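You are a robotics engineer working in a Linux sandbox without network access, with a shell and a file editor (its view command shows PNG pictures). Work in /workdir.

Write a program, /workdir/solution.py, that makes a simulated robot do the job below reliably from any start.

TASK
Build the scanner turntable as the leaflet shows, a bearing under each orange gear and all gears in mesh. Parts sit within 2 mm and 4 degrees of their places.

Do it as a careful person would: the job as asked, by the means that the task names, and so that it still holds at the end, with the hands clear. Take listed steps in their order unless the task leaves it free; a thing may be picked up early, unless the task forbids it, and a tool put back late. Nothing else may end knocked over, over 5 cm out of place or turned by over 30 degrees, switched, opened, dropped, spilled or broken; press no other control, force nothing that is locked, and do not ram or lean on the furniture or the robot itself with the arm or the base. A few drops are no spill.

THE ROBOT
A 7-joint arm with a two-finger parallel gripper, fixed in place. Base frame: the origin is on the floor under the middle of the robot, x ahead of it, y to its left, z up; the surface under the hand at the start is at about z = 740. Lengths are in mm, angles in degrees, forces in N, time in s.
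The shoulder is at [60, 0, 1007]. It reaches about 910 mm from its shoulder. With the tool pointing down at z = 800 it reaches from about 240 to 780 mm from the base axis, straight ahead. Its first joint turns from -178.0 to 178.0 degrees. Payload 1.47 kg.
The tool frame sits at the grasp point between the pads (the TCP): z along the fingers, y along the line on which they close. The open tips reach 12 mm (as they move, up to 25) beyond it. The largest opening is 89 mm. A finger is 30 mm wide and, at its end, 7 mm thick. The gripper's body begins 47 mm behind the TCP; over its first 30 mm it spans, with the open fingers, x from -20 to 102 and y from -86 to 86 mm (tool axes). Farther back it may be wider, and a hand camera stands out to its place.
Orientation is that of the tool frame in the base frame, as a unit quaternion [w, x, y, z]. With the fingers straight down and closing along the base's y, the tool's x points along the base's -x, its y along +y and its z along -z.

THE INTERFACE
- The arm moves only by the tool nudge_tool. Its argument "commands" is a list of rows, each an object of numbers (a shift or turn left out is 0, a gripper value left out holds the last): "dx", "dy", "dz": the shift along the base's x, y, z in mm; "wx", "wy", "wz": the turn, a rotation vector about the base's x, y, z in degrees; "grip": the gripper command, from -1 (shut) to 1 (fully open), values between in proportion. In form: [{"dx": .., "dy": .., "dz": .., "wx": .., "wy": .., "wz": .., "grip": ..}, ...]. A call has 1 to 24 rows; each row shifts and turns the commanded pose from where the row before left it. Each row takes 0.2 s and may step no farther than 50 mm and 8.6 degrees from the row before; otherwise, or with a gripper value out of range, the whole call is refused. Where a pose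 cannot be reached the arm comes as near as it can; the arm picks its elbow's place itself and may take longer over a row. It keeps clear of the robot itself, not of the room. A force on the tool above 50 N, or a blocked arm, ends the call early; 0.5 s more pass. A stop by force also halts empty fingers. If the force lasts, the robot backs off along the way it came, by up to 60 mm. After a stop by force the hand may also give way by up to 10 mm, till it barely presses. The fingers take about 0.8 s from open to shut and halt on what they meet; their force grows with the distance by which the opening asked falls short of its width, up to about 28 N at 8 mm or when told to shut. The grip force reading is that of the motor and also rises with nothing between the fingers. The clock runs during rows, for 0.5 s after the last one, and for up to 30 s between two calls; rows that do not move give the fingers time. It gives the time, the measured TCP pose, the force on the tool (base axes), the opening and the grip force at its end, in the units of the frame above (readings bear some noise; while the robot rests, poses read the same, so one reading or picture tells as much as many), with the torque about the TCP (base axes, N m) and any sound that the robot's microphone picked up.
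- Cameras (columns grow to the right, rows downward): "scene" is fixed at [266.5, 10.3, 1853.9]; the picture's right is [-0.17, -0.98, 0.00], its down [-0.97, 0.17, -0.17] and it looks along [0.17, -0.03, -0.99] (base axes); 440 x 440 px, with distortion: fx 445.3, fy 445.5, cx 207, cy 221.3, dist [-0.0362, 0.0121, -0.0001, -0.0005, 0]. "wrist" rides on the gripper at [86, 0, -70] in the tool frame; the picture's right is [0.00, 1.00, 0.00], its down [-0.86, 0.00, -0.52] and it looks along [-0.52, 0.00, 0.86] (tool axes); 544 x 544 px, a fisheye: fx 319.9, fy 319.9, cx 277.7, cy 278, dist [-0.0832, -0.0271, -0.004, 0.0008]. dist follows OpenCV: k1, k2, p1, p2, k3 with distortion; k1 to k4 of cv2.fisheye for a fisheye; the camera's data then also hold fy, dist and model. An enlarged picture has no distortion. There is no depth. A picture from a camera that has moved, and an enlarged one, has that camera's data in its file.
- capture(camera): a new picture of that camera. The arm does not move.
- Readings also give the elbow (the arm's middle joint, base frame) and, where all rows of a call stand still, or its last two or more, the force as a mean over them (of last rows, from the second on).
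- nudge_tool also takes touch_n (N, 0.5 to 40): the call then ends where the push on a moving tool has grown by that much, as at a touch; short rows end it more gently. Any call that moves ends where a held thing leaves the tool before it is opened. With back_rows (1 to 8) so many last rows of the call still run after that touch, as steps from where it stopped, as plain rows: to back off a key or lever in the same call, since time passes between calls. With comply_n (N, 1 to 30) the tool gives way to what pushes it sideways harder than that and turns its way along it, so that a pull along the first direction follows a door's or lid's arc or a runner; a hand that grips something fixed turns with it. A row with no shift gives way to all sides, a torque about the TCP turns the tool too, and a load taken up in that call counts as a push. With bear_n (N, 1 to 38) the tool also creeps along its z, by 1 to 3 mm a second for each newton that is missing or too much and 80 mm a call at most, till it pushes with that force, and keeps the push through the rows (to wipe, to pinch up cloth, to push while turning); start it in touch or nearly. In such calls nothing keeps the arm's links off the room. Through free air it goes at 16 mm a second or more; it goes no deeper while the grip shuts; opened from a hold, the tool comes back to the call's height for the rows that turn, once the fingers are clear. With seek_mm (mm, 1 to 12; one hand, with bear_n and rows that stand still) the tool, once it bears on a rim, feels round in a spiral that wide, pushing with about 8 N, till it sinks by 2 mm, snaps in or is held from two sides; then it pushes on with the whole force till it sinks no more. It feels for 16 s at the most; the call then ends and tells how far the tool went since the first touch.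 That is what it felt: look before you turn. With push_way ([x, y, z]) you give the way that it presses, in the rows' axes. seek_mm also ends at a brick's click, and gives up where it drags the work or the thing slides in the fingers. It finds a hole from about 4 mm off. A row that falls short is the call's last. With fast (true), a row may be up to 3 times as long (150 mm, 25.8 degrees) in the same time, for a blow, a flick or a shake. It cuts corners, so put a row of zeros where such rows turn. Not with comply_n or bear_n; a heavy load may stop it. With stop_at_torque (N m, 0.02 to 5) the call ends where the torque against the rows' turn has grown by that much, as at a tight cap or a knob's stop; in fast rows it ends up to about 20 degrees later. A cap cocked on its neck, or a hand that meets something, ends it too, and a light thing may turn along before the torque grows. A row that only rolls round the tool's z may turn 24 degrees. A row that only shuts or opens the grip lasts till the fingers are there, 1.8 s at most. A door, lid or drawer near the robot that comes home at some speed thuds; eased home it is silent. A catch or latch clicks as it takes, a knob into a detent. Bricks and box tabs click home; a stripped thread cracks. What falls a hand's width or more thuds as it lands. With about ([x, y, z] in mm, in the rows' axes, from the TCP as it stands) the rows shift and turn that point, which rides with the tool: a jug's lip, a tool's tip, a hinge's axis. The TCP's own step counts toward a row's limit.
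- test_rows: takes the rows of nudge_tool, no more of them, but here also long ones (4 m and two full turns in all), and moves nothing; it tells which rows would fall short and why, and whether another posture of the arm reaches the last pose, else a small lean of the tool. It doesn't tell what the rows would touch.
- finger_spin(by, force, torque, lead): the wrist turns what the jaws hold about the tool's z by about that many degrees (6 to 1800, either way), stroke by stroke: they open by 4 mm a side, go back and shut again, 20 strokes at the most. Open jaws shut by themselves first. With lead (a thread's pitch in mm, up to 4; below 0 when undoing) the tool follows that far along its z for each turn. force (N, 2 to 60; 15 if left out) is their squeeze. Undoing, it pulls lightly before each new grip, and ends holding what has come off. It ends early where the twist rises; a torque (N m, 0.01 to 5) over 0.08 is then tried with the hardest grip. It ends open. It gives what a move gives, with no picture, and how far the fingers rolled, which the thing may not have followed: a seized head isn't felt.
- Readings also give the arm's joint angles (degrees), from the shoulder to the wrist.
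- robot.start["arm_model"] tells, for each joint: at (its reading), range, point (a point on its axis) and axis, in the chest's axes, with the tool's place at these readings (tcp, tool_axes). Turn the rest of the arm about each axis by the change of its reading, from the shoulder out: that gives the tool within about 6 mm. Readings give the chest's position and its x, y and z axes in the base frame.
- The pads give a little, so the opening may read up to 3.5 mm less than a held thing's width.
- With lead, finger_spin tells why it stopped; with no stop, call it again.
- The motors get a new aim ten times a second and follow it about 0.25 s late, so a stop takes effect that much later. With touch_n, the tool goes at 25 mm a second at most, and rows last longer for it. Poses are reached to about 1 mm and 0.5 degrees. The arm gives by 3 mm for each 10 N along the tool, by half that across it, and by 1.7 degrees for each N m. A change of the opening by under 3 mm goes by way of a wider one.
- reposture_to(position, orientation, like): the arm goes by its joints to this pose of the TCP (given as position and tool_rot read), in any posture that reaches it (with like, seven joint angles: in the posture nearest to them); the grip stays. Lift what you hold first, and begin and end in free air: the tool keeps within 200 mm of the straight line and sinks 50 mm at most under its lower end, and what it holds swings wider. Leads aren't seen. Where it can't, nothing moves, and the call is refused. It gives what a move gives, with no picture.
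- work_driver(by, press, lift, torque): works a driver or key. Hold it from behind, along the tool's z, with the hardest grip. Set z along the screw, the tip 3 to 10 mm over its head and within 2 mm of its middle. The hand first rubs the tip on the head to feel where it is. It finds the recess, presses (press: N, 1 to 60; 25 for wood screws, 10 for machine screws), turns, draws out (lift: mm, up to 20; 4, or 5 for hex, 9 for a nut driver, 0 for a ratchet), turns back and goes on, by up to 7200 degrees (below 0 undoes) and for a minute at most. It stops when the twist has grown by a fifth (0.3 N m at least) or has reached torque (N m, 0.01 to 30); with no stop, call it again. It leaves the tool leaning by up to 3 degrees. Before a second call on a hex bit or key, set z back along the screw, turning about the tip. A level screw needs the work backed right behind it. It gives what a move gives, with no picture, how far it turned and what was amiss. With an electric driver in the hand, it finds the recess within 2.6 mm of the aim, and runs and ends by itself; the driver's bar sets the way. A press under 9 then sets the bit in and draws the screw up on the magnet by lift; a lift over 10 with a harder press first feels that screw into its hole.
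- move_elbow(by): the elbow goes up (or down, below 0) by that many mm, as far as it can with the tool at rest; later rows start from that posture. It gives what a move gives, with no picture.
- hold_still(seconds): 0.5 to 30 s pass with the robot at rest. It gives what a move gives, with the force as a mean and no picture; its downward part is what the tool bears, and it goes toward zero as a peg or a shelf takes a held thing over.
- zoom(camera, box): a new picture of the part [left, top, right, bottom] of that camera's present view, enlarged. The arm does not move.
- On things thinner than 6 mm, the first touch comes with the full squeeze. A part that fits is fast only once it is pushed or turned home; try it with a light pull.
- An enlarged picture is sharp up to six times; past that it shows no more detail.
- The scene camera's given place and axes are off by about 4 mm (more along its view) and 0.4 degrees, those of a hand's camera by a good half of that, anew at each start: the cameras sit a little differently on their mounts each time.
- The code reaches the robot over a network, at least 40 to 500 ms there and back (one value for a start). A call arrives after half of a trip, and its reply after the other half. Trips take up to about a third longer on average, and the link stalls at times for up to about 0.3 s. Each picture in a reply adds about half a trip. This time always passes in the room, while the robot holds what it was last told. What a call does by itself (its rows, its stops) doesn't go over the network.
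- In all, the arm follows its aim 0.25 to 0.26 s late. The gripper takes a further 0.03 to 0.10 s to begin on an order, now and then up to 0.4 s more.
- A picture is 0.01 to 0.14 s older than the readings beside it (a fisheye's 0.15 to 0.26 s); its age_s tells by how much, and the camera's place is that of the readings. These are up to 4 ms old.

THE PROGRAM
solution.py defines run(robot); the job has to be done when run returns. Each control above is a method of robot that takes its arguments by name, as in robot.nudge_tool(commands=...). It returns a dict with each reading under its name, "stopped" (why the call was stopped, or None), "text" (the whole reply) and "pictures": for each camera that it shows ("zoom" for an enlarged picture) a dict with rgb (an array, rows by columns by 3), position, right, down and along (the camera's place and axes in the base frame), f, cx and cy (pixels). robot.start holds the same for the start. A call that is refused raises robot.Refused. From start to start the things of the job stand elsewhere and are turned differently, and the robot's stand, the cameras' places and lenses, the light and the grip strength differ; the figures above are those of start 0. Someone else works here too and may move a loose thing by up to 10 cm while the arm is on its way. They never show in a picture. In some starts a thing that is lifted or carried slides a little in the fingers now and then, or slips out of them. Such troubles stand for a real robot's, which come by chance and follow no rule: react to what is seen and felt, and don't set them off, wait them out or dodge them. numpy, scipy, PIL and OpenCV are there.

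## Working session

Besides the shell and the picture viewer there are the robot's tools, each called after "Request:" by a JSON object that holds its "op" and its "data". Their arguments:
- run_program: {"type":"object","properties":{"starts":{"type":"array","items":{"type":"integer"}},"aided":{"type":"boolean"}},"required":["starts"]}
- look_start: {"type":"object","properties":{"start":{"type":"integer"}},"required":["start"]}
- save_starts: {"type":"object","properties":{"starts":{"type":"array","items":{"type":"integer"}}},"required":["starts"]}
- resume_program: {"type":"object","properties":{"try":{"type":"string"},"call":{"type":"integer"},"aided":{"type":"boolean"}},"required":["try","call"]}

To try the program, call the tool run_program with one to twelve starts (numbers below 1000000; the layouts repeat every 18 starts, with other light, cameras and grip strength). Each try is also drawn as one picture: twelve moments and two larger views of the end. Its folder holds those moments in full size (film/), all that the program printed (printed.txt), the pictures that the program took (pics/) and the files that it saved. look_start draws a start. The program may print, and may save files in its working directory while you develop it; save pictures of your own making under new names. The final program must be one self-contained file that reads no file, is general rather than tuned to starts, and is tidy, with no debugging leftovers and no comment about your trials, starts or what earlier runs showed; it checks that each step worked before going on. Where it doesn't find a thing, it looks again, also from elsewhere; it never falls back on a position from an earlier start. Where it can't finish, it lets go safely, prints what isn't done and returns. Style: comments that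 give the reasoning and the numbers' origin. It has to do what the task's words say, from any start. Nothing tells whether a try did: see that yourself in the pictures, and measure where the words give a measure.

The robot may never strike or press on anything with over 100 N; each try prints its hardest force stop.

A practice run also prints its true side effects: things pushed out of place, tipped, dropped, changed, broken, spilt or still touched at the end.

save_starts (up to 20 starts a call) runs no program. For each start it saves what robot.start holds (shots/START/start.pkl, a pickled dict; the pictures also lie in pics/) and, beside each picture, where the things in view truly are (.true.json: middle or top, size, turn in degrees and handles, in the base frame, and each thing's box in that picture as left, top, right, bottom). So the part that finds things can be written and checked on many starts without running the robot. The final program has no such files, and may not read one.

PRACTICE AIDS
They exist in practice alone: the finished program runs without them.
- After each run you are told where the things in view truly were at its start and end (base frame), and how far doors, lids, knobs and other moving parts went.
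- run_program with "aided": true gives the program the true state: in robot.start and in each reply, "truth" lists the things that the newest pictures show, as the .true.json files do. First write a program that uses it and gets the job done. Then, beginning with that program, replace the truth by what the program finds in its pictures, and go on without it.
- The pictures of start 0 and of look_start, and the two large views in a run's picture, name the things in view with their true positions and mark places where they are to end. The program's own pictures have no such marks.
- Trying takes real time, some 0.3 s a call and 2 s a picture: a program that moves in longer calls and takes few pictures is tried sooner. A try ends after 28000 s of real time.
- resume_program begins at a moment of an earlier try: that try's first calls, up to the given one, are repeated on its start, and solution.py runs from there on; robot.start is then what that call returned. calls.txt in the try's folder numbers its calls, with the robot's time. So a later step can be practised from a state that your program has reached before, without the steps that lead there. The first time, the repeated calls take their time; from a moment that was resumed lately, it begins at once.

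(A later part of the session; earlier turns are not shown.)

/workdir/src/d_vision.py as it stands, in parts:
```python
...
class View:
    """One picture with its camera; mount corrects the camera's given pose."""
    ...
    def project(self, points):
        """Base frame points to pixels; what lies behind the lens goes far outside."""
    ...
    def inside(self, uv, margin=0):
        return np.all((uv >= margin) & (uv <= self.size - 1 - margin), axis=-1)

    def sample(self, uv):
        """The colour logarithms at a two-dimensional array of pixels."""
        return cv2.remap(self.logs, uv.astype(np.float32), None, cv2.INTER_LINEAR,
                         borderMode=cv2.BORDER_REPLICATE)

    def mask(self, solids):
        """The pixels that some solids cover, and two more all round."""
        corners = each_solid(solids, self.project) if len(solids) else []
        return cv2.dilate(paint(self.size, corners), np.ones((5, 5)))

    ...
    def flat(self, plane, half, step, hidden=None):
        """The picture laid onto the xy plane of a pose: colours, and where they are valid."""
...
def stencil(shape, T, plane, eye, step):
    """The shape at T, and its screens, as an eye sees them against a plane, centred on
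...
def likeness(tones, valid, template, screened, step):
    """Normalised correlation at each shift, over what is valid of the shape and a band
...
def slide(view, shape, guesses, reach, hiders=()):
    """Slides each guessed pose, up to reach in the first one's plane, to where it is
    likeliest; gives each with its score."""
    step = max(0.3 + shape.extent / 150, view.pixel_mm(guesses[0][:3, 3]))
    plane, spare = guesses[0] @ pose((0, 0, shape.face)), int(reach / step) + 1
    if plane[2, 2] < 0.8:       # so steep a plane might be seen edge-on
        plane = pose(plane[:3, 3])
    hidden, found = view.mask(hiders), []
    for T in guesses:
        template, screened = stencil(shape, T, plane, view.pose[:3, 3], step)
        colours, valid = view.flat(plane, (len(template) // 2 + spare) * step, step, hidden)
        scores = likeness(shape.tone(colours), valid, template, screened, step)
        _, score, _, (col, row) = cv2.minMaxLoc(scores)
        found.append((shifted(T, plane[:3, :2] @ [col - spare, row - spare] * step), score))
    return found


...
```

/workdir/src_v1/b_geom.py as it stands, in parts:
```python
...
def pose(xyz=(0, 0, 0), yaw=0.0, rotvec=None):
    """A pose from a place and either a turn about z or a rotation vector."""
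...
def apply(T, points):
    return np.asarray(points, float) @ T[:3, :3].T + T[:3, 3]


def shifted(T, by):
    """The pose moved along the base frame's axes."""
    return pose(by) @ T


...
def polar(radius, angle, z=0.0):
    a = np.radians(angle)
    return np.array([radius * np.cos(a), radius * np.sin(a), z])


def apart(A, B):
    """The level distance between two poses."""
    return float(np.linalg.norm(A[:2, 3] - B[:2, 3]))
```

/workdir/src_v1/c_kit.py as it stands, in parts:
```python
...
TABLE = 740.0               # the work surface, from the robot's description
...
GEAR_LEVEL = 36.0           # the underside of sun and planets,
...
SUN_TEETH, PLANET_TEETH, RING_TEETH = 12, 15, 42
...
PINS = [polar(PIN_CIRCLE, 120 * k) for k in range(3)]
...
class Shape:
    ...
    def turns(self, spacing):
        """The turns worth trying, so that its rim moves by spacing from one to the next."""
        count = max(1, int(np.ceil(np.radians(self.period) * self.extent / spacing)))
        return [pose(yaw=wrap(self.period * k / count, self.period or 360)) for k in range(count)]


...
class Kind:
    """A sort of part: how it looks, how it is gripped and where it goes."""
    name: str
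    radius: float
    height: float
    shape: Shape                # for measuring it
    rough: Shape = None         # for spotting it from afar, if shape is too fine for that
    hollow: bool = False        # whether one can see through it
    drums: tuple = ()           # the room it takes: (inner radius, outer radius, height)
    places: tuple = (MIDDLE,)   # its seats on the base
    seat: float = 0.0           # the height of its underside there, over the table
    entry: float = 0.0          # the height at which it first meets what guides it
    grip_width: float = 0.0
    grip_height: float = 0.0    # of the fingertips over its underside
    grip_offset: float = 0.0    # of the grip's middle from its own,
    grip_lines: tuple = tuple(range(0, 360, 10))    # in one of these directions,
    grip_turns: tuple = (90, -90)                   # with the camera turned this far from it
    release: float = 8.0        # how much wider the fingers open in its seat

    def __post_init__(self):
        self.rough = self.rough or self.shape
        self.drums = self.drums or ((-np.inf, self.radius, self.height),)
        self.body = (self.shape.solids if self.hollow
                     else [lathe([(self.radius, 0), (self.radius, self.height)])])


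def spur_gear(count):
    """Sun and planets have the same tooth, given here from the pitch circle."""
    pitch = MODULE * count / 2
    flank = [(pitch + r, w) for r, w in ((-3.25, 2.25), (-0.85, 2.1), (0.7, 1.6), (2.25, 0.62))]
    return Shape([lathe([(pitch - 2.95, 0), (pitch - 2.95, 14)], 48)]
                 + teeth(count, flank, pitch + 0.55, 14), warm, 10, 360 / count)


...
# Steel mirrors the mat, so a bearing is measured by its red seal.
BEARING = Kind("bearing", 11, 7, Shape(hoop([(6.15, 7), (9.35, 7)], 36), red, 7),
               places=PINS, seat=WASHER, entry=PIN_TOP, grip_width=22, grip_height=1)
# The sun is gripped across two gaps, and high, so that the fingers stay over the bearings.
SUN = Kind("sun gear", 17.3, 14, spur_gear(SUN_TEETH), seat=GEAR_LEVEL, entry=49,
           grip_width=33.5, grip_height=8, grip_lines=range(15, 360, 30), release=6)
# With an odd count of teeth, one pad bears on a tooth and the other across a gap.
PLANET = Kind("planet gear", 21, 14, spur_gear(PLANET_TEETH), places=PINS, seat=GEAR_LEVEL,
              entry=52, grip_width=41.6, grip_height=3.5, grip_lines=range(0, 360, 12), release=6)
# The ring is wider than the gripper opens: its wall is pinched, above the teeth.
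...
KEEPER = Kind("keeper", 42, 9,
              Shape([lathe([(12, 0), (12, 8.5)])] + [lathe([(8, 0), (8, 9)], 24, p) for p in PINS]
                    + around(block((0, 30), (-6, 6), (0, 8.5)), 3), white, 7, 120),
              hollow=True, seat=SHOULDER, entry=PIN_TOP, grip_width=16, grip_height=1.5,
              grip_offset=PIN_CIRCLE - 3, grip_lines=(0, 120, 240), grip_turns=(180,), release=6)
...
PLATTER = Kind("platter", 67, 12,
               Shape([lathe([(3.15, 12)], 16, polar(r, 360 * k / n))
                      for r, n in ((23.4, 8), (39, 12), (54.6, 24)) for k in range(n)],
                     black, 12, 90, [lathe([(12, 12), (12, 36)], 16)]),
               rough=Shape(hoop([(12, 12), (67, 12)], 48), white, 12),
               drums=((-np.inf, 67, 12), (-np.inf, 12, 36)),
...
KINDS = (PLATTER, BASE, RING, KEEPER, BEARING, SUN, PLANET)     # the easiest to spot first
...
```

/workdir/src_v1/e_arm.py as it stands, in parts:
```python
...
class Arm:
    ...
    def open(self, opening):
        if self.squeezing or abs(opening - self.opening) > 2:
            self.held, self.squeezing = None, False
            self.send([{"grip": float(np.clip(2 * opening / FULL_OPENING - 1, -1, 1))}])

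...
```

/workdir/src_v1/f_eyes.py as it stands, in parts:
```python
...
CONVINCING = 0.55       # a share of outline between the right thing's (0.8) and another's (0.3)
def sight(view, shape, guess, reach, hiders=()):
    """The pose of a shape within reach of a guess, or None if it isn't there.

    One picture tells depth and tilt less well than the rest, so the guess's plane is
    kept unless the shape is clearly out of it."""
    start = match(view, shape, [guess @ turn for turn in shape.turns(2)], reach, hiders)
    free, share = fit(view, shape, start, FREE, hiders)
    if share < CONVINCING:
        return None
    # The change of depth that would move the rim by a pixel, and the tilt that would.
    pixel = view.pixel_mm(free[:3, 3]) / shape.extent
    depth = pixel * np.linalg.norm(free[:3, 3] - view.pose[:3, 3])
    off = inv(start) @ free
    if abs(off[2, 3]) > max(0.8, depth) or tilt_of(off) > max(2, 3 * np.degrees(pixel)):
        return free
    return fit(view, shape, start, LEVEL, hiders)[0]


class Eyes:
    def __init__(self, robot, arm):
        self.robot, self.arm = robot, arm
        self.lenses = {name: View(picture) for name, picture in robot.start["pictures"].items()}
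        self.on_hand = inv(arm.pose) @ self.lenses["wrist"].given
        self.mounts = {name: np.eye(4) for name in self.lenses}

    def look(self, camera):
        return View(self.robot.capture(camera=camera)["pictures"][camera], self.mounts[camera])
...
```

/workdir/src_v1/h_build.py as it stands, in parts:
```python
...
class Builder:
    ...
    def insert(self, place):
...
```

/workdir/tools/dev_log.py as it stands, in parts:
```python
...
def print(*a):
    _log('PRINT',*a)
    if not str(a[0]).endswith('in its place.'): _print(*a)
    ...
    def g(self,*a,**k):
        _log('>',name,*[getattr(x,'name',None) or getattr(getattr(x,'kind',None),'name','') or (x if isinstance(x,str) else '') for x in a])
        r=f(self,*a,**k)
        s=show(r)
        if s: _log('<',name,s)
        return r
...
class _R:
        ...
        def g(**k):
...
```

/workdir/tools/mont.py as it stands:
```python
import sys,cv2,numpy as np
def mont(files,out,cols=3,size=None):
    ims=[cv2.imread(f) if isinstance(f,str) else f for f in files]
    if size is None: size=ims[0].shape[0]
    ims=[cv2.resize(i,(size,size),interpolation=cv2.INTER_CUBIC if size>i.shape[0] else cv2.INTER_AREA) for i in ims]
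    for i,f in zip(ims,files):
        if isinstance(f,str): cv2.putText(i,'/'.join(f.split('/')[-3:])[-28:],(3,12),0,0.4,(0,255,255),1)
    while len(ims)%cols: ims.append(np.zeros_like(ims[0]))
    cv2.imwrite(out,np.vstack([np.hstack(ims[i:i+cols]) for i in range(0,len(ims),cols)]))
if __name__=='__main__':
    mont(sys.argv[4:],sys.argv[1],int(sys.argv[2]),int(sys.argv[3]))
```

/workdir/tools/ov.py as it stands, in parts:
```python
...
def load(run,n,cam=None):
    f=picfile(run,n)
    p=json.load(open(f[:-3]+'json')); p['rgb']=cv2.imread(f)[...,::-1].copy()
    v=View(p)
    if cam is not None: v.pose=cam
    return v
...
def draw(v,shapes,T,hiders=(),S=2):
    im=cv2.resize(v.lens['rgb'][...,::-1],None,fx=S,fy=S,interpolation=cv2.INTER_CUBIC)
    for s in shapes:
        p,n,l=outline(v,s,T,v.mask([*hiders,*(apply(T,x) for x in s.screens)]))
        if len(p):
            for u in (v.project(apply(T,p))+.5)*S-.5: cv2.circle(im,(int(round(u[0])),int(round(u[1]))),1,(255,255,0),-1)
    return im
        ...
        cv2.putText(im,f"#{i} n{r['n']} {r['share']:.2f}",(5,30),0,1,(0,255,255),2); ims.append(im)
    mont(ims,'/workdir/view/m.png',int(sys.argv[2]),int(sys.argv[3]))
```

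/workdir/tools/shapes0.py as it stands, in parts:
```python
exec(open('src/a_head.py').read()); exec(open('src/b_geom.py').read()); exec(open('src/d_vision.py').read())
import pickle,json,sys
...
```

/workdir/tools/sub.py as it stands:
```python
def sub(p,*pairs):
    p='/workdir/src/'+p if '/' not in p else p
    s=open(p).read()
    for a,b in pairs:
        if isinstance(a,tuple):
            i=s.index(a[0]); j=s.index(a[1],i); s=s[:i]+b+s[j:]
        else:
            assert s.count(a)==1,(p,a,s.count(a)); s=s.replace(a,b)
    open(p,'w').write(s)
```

```bash
cd /workdir && cat > tools/drops.py <<'E'
import sys,glob,pickle; sys.path.insert(0,'/workdir/tools')
from ov import *
def drops():
    out=[]
    for f in sorted(glob.glob('/workdir/runs/*/drops.pkl')):
        for d in pickle.load(open(f,'rb')):
            d['kind']=[k for k in KINDS if k.name==d['kind']][0]
            vs=[]
            for lens,P,fing in d['views']:
                v=View(lens); v.pose=P; vs.append((v,fing))
            d['views']=vs; out.append(d)
    return out
E
python - <<'E'
import sys; sys.path.insert(0,'tools')
from drops import *
D=drops(); ims=[]
for i,d in enumerate(D):
    if d['kind'] in (PLANET,KEEPER):
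        im=d['views'][1][0].lens['rgb'][...,::-1]; n=len(im); im=im[n//6:-n//6,n//6:-n//6].copy()
        cv2.putText(im,f"{i} t{d['truth']['tilt']}",(5,30),0,1,(0,255,255),2); ims.append(im)
mont(ims,'view/m.png',4,380)
E
```

```text
(no output)
```

View /workdir/view/m.png

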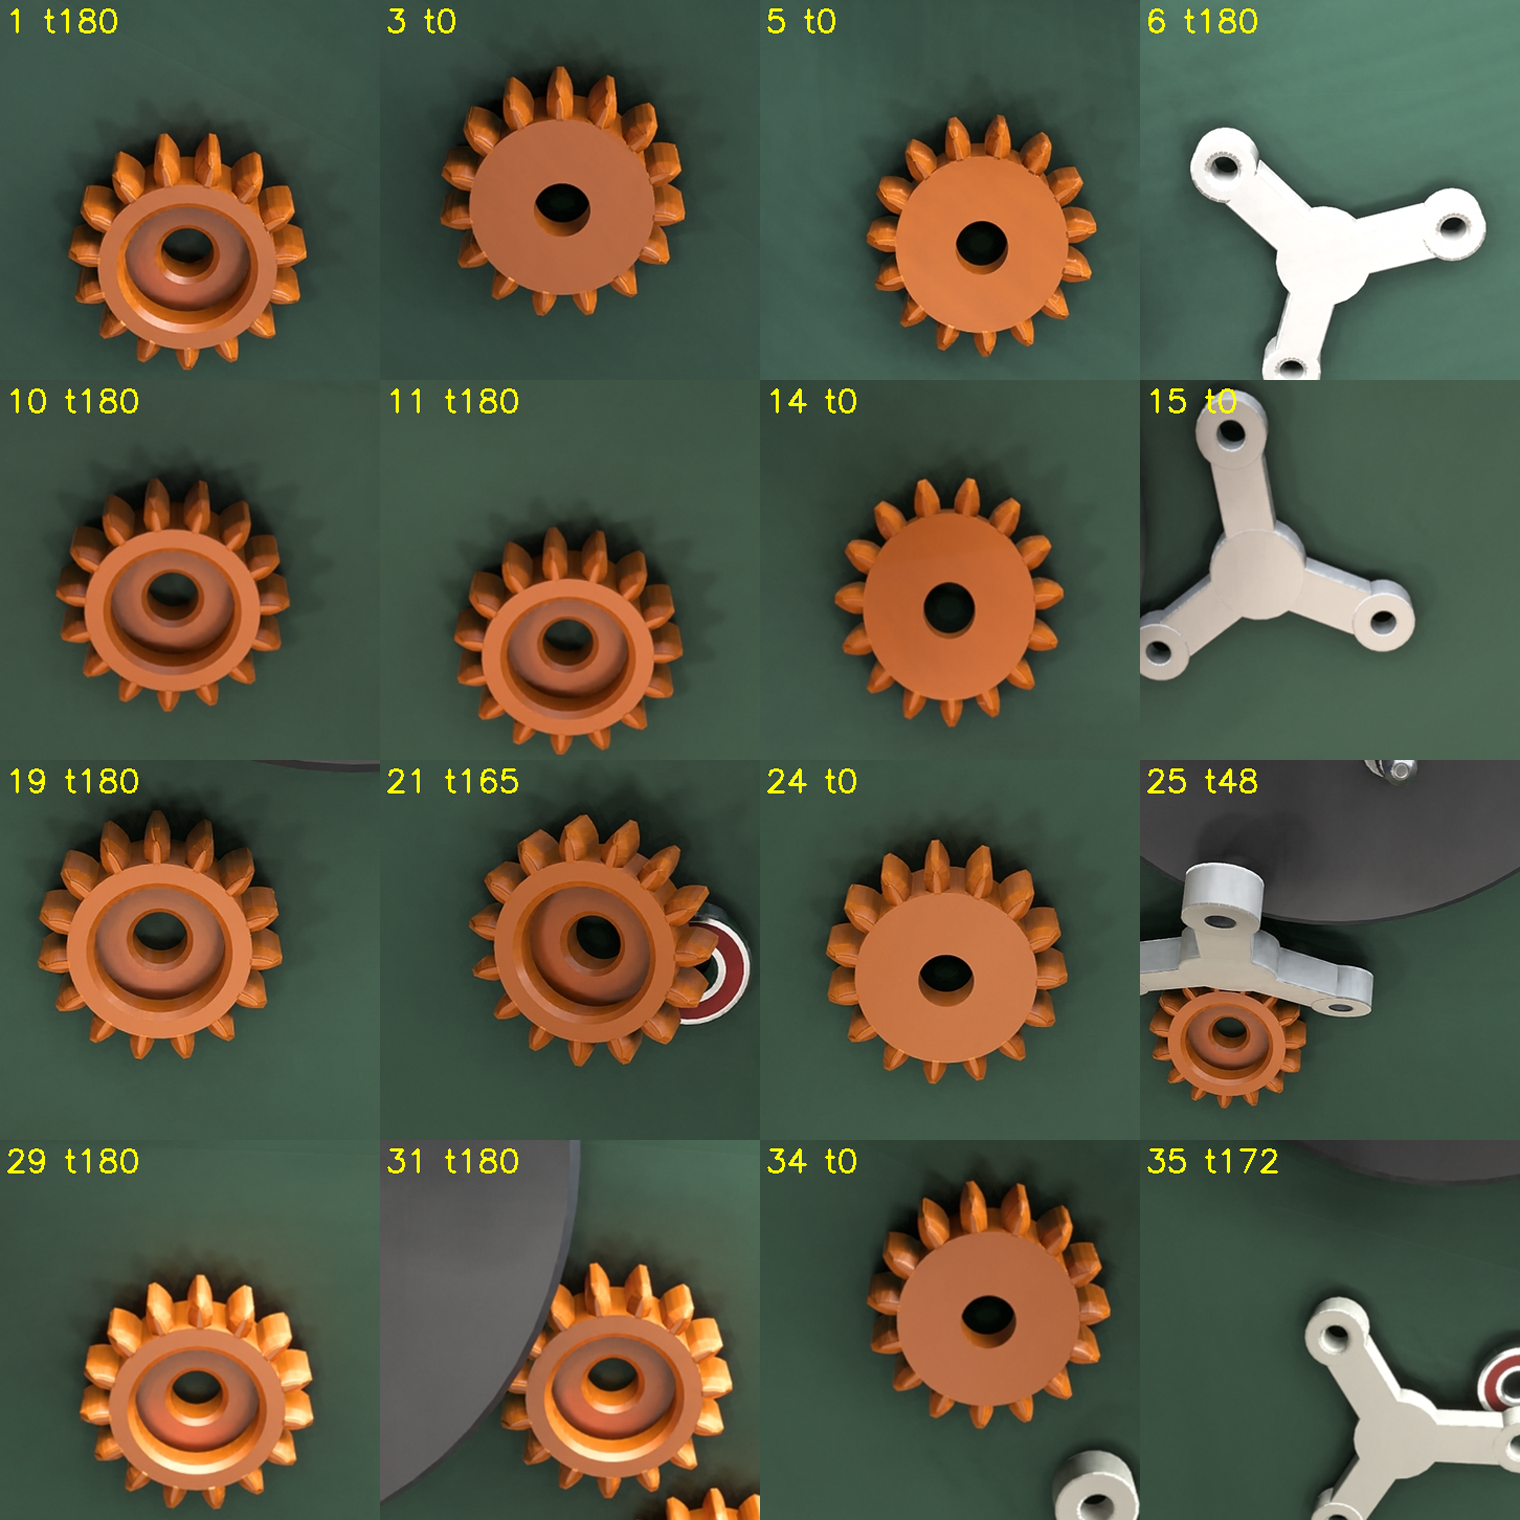

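```bash
cd /workdir && python - <<'E'
import sys; sys.path.insert(0,'tools')
from sub import sub
sub('c_kit.py',
("""    hollow: bool = False        # whether one can see through it
""","""    hollow: bool = False        # whether one can see through it
    rolls: bool = False         # whether a fall may leave it on its rim or on its back
"""),
("""        self.body = (self""","""        self.middle = np.array([0, 0, self.height / 2])
        self.overturned = pose(2 * self.middle, rotvec=(180, 0, 0))
        self.body = (self"""),
("""red, 7),
               places=PINS""","""red, 7), rolls=True,
               places=PINS"""),
("spur_gear(SUN_TEETH), seat","spur_gear(SUN_TEETH), rolls=True, seat"),
("""spur_gear(PLANET_TEETH), places=PINS, seat=GEAR_LEVEL,
              entry=52, grip_width=41.6, grip_height=3.5, grip_lines=range(0, 360, 12), release=6)""",
"""spur_gear(PLANET_TEETH), rolls=True,
              places=PINS, seat=GEAR_LEVEL, entry=52,
              grip_width=41.6, grip_height=3.5, grip_lines=range(0, 360, 12), release=6)"""))
sub('f_eyes.py',
("""    if share < CONVINCING:
        return None
""","""    if share < CONVINCING or not view.inside(view.project(free[:3, 3])):
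        return None
"""),
("class Eyes:",'''def facing(view, kind, T):
    """How squarely a part's top faces the camera, from 1 to -1."""
    ray = view.pose[:3, 3] - apply(T, kind.middle)
    return T[:3, 2] @ ray / np.linalg.norm(ray)


def shows_pocket(view, T):
    """A planet's top is plain; underneath, the rim of its 22 mm pocket casts shades."""
    spokes = np.array([view.project(apply(T, [polar(r, angle, PLANET.height) for r in range(8, 15)]))
                       for angle in range(0, 360, 10)])
    return np.median(np.ptp(view.sample(spokes).mean(axis=2), axis=1)) > 0.08


def sight_part(view, kind, guess, reach, hiders):
    """Like sight, but also tells which way up a part that rolls is lying."""
    if kind.rolls and facing(view, kind, guess) < 0:
        guess = guess @ kind.overturned
    T = sight(view, kind.shape, guess, reach, hiders)
    if T is None:
        return None
    # Bearings, sun and keeper have the same outline and holes on both faces.
    overturned = shows_pocket(view, T) if kind is PLANET else T[2, 2] < 0
    return T @ kind.overturned if overturned else T


def tumbled(views, kind, middle):
    """The likeliest pose of a part that lies anyhow near a point, from several (view, hiders).

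    Each tilt is slid into place in each picture. The rays through the best one cross at
    the part's middle, which gives the next and finer round its true scale."""
    shape = kind.rough
    for spacing, reach in ((30, 25), (30, 8), (10, 5)):
        tips = [pose(rotvec=polar(tilt, way)) for tilt in range(0, 91 if kind.rolls else 61, spacing)
                for count in [1 + int(360 * np.sin(np.radians(tilt)) / spacing)]
                for way in np.arange(count) * 360 / count]
        guesses = [pose(middle) @ tip @ turn @ pose(-kind.middle)
                   for tip in tips for turn in shape.turns(kind.radius / 5)]
        slid = zip(*(slide(view, shape, guesses, reach, hiders) for view, hiders in views))
        best = max(slid, key=lambda found: sum(score for _, score in found))
        across, pull = np.zeros((3, 3)), np.zeros(3)
        for (view, _), (T, score) in zip(views, best):
            ray = apply(T, kind.middle) - view.pose[:3, 3]
            weight = (score ** 4 + 1e-6) * (np.eye(3) - np.outer(ray, ray) / (ray @ ray))
            across, pull = across + weight, pull + weight @ view.pose[:3, 3]
        middle = np.linalg.solve(across, pull)
        if not TABLE - 30 < middle[2] < TABLE + 110:
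            return None
    return shifted(T, middle - apply(T, kind.middle))


class Eyes:'''))
E
cat > tools/t_tumble.py <<'E'
import sys,time; sys.path.insert(0,'tools')
from drops import *
D=drops(); ims=[]
for i,d in enumerate(D):
    if len(sys.argv)>1 and str(i) not in sys.argv[1:]: continue
    k=d['kind']; t=time.time(); g=d['guess'].copy(); g[2]=TABLE+k.height/2+(34 if g[2]>TABLE+25 else 0)
    T=tumbled(d['views'],k,g); t=time.time()-t
    tl=lambda T:round(np.degrees(np.arccos(np.clip(T[2,2],-1,1))))
    c=(0,0,18) if k is PLATTER else k.middle
    if T is None: print(i,k.name,'NONE'); continue
    out=[]
    for v,h in d['views']:
        S=sight_part(v,k,T,4,h)
        out.append('-' if S is None else f"{tl(S)}/{np.linalg.norm(apply(S,c)-d['truth']['centre']):.1f}")
    print(i,k.name,'true',d['truth']['tilt'],'got',tl(T),(apply(T,c)-d['truth']['centre']).round(1),out,f'{t:.0f}s',flush=True)
    if len(sys.argv)>1: ims+=[draw(v,[k.rough],T,h) for v,h in d['views']]
if ims: mont(ims,'view/m.png',6 if len(ims)>9 else 3,300 if len(ims)>9 else 420)
E
timeout 570 python tools/t_tumble.py
```

```text
0 bearing true 180 got 0 [0.9 0.5 1. ] ['0/1.4', '0/1.5', '0/1.3'] 5s
1 planet gear true 180 got 10 [1.5 0.1 0.5] ['179/1.4', '180/1.4', '180/1.8'] 24s
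2 bearing true 180 got 0 [0.9 0.5 0.7] ['0/1.1', '0/1.2', '0/1.3'] 6s
3 planet gear true 0 got 0 [1.5 0.6 0.7] ['0/1.8', '0/1.8', '0/1.8'] 23s
4 bearing true 180 got 0 [1.4 0.1 0.7] ['0/1.3', '0/1.8', '0/1.7'] 5s
5 planet gear true 0 got 0 [1.2 0.1 0.4] ['0/1.0', '0/1.2', '0/1.3'] 26s
6 keeper true 180 got 0 [0.6 8.8 1. ] ['0/8.9', '0/9.0', '0/9.1'] 87s
7 ring gear true 18 got 20 [1.8 1.  1.8] ['18/1.3', '18/1.0', '18/1.1'] 13s
8 platter true 17 got 10 [2.1 0.8 5.3] ['17/1.3', '17/0.8', '17/0.9'] 13s
9 bearing true 128 got 50 [ 0.5 -0.9  0.5] ['53/0.8', '52/1.0', '52/1.3'] 6s
10 planet gear true 180 got 0 [ 0.3 -0.6  0.5] ['180/0.9', '180/0.7', '180/0.9'] 28s
11 planet gear true 180 got 0 [ 0.7 -1.2  0.2] ['180/1.3', '180/1.4', '180/1.2'] 27s
12 sun gear true 90 got 90 [ 0.  -0.5 -0.2] ['90/0.9', '90/1.0', '90/0.7'] 26s
13 bearing true 180 got 0 [ 0.3 -0.3  0.3] ['0/0.5', '0/0.6', '0/0.6'] 7s
14 planet gear true 0 got 10 [ 0.1 -1.2  0.4] ['1/1.5', '1/1.5', '0/1.4'] 30s
15 keeper true 0 got 0 [4.2 6.3 1.1] ['0/7.6', '0/8.0', '0/8.0'] 81s
16 ring gear true 26 got 20 [ 1.9  0.3 -0.2] ['26/1.7', '25/1.6', '26/1.4'] 11s
17 platter true 0 got 0 [-0.2 -1.  -0.1] ['0/0.7', '0/1.0', '0/1.1'] 10s
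18 bearing true 180 got 0 [-0.1  0.6  0.1] ['0/0.8', '0/0.5', '0/0.7'] 6s
19 planet gear true 180 got 0 [0.7 0.8 0.4] ['180/1.1', '180/1.2', '180/1.1'] 25s
20 bearing true 0 got 0 [0.7 0.5 0.4] ['0/1.0', '0/0.8', '0/1.0'] 5s
21 planet gear true 165 got 20 [0.5 0.7 0.5] ['164/1.0', '164/1.0', '164/0.8'] 24s
22 sun gear true 90 got 90 [ 0.6  0.4 -0. ] ['90/0.9', '90/1.1', '90/0.9'] 21s
23 bearing true 180 got 0 [-0.   0.9  0.4] ['0/1.1', '0/1.0', '0/0.8'] 6s
24 planet gear true 0 got 0 [ 0.3  0.7 -0.2] ['0/0.8', '0/0.7', '0/0.8'] 25s<string>:448: RuntimeWarning: invalid value encountered in divide
```

```bash
cd /workdir && cat src/[a-h]_*.py | sed -n 448p; python - <<'E'
import sys; sys.path.insert(0,'tools')
from sub import sub
sub('f_eyes.py',
(("def tumbled(","class Eyes:"),'''def tilts(steepest, spacing):
    """Turns that tip the z axis every way, about spacing apart."""
    return [pose(rotvec=polar(tilt, way)) for tilt in range(0, steepest + 1, spacing)
            for way in np.linspace(0, 360, 2 + int(360 * np.sin(np.radians(tilt)) / spacing))[1:]]


def crossing(eyes, points, weights):
    """The place nearest to the rays from some eyes through a point each."""
    rays = [(p - eye) / np.linalg.norm(p - eye) for eye, p in zip(eyes, points)]
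    across = [w * (np.eye(3) - np.outer(ray, ray)) for ray, w in zip(rays, weights)]
    return np.linalg.lstsq(sum(across), sum(A @ p for A, p in zip(across, points)), rcond=None)[0]


def tumbled(views, kind, middle):
    """The likeliest pose of a part that lies anyhow near a point, from several (view, hiders).

    Each tilt is slid into place in each picture. The rays through the best one cross at
    the part's middle, which gives the next and finer round its true scale."""
    axis = np.array([0, 0, 1])
    for spacing, within, reach in ((45, 100, 25), (30, 100, 8), (10, 25, 5)):
        guesses = [pose(middle) @ tip @ turn @ pose(-kind.middle)
                   for tip in tilts(90 if kind.rolls else 60, spacing)
                   if abs(tip[:3, 2] @ axis) > np.cos(np.radians(within))
                   for turn in kind.rough.turns(kind.radius / 5)]
        slid = zip(*(slide(view, kind.rough, guesses, reach, hiders) for view, hiders in views))
        poses, scores = zip(*max(slid, key=lambda found: sum(score for _, score in found)))
        points, axis = [apply(T, kind.middle) for T in poses], poses[0][:3, 2]
        middle = crossing([view.pose[:3, 3] for view, _ in views], points, np.power(scores, 4))
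        if max(scores) < 0.4 or not TABLE - 30 < middle[2] < TABLE + 110:
            return None
    return shifted(poses[0], middle - points[0])


'''))
sub('d_vision.py',("""    hidden, found = view.mask(hiders), []
    for T in guesses:
        template, screened = stencil(shape, T, plane, view.pose[:3, 3], step)
        colours, valid = view.flat(plane, (len(template) // 2 + spare) * step, step, hidden)
        scores = likeness(shape.tone(colours), valid, template, screened, step)
""","""    stencils = [stencil(shape, T, plane, view.pose[:3, 3], step) for T in guesses]
    widest = max(len(template) for template, _ in stencils) // 2
    colours, valid = view.flat(plane, (widest + spare) * step, step, view.mask(hiders))
    tones, found = shape.tone(colours), []
    for template, screened in stencils:
        cut = slice(widest - len(template) // 2, len(tones) - widest + len(template) // 2)
        scores = likeness(tones[cut, cut], valid[cut, cut], template, screened, step)
"""))
E
(timeout 570 python tools/t_tumble.py $(seq 0 20) > /tmp/a.txt &  timeout 570 python tools/t_tumble.py $(seq 21 40) > /tmp/b.txt; wait; cat /tmp/a.txt /tmp/b.txt)
```

```text
    weight = band * (1 - screened) / np.sum(band * (1 - screened))Traceback (most recent call last):
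  File "/workdir/tools/t_tumble.py", line 7, in <module>
    T=tumbled(d['views'],k,g); t=time.time()-t
  File "<string>", line 754, in tumbled
  File "<string>", line 754, in <genexpr>
  File "<string>", line 477, in slide
NameError: name 'T' is not defined
Traceback (most recent call last):
  File "/workdir/tools/t_tumble.py", line 7, in <module>
    T=tumbled(d['views'],k,g); t=time.time()-t
  File "<string>", line 754, in tumbled
  File "<string>", line 754, in <genexpr>
  File "<string>", line 477, in slide
NameError: name 'T' is not defined
```

```bash
cd /workdir && python - <<'E'
import sys; sys.path.insert(0,'tools')
from sub import sub
sub('d_vision.py',("    for template, screened in stencils:\n        cut","    for T, (template, screened) in zip(guesses, stencils):\n        cut"),
("band * (1 - screened) / np.sum(band * (1 - screened))","band * (1 - screened) / max(np.sum(band * (1 - screened)), 1)"))
E
export OMP_NUM_THREADS=1 OPENBLAS_NUM_THREADS=1
(timeout 570 python tools/t_tumble.py $(seq 0 20) > /tmp/a.txt &  timeout 570 python tools/t_tumble.py $(seq 21 40) > /tmp/b.txt; wait; cat /tmp/a.txt /tmp/b.txt)
```

```text
0 bearing true 180 got 0 [0.9 0.5 1. ] ['0/1.4', '0/1.5', '0/1.3'] 1s
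1 planet gear true 180 got 10 [1.5 0.1 0.5] ['179/1.4', '180/1.4', '180/1.8'] 5s
2 bearing true 180 got 0 [0.9 0.5 0.7] ['0/1.1', '0/1.2', '0/1.3'] 1s
3 planet gear true 0 got 0 [1.5 0.6 0.7] ['0/1.8', '0/1.8', '0/1.8'] 5s
4 bearing true 180 got 0 [1.4 0.1 0.7] ['0/1.3', '0/1.8', '0/1.7'] 1s
5 planet gear true 0 got 0 [1.2 0.1 0.4] ['0/1.0', '0/1.2', '0/1.3'] 5s
6 keeper true 180 got 0 [0.6 8.8 1. ] ['0/8.9', '0/9.0', '0/9.1'] 16s
7 ring gear true 18 got 20 [1.8 1.  1.8] ['18/1.3', '18/1.0', '18/1.1'] 2s
8 platter true 17 got 10 [2.1 0.8 5.3] ['17/1.3', '17/0.8', '17/0.9'] 2s
9 bearing true 128 got 50 [ 0.6 -0.8  0.4] ['53/0.8', '52/1.0', '52/1.3'] 1s
10 planet gear true 180 got 0 [ 0.3 -0.6  0.5] ['180/0.9', '180/0.7', '180/0.9'] 5s
11 planet gear true 180 got 0 [ 0.7 -1.2  0.2] ['180/1.3', '180/1.4', '180/1.2'] 5s
12 sun gear true 90 got 90 [-0.2 -0.5 -0.1] ['90/0.9', '90/0.7', '90/0.7'] 4s
13 bearing true 180 got 0 [ 0.3 -0.3  0.3] ['0/0.5', '0/0.6', '0/0.6'] 2s
14 planet gear true 0 got 10 [ 0.1 -1.2  0.4] ['1/1.5', '1/1.5', '0/1.4'] 5s
15 keeper true 0 got 0 [4.2 6.3 1.1] ['0/7.6', '0/8.0', '0/8.0'] 15s
16 ring gear NONE
17 platter true 0 got 0 [-0.2 -1.  -0.1] ['0/0.7', '0/1.0', '0/1.1'] 2s
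18 bearing true 180 got 0 [-0.1  0.6  0.1] ['0/0.8', '0/0.5', '0/0.7'] 1s
19 planet gear true 180 got 0 [0.7 0.8 0.4] ['180/1.1', '180/1.2', '180/1.1'] 5s
20 bearing true 0 got 0 [0.7 0.5 0.4] ['0/1.0', '0/0.8', '0/1.0'] 1s
21 planet gear true 165 got 20 [0.5 0.7 0.5] ['164/1.0', '164/1.0', '164/0.8'] 5s
22 sun gear true 90 got 90 [ 0.6  0.4 -0. ] ['90/0.9', '90/1.1', '90/0.9'] 4s
23 bearing true 180 got 0 [-0.   0.9  0.4] ['0/1.1', '0/1.0', '0/0.8'] 1s
24 planet gear true 0 got 0 [ 0.3  0.7 -0.2] ['0/0.8', '0/0.7', '0/0.8'] 5s
25 keeper true 48 got 50 [2.3 8.  3.1] ['50/9.0', '48/8.7', '48/9.3'] 14s
26 ring gear true 23 got 20 [ 1.7  0.  -0.6] ['23/1.7', '23/2.2', '22/1.6'] 2s
27 platter true 27 got 20 [ 3.6  2.8 -0.8] ['27/1.0', '27/1.0', '27/1.3'] 2s
28 bearing true 180 got 0 [ 0.8 -1.   0.6] ['0/1.3', '0/1.4', '0/1.6'] 1s
29 planet gear true 180 got 0 [ 0.6 -1.5  0.3] ['180/1.6', '180/1.4', '180/1.5'] 6s
30 bearing true 180 got 0 [ 0.9 -0.6  0.2] ['0/1.2', '0/1.2', '0/1.0'] 1s
31 planet gear true 180 got 0 [ 0.6 -1.1  0.6] ['180/1.5', '180/1.3', '180/1.2'] 5s
32 sun gear true 128 got 50 [ 0.3 -1.2  0.5] ['52/2.4', '54/2.8', '53/1.6'] 4s
33 bearing true 0 got 0 [ 0.7 -1.4 -0. ] ['0/1.6', '0/1.5', '0/1.4'] 2s
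34 planet gear true 0 got 0 [ 0.3 -1.6 -0.3] ['0/1.5', '0/1.5', '0/1.9'] 6s
35 keeper true 172 got 10 [-4.1 -7.8  1.5] ['10/8.9', '10/8.4', '10/9.2'] 16s
36 ring gear NONE
37 platter true 12 got 10 [ 2.4 -1.5  0.9] ['12/1.4', '12/1.1', '12/1.1'] 2s
```

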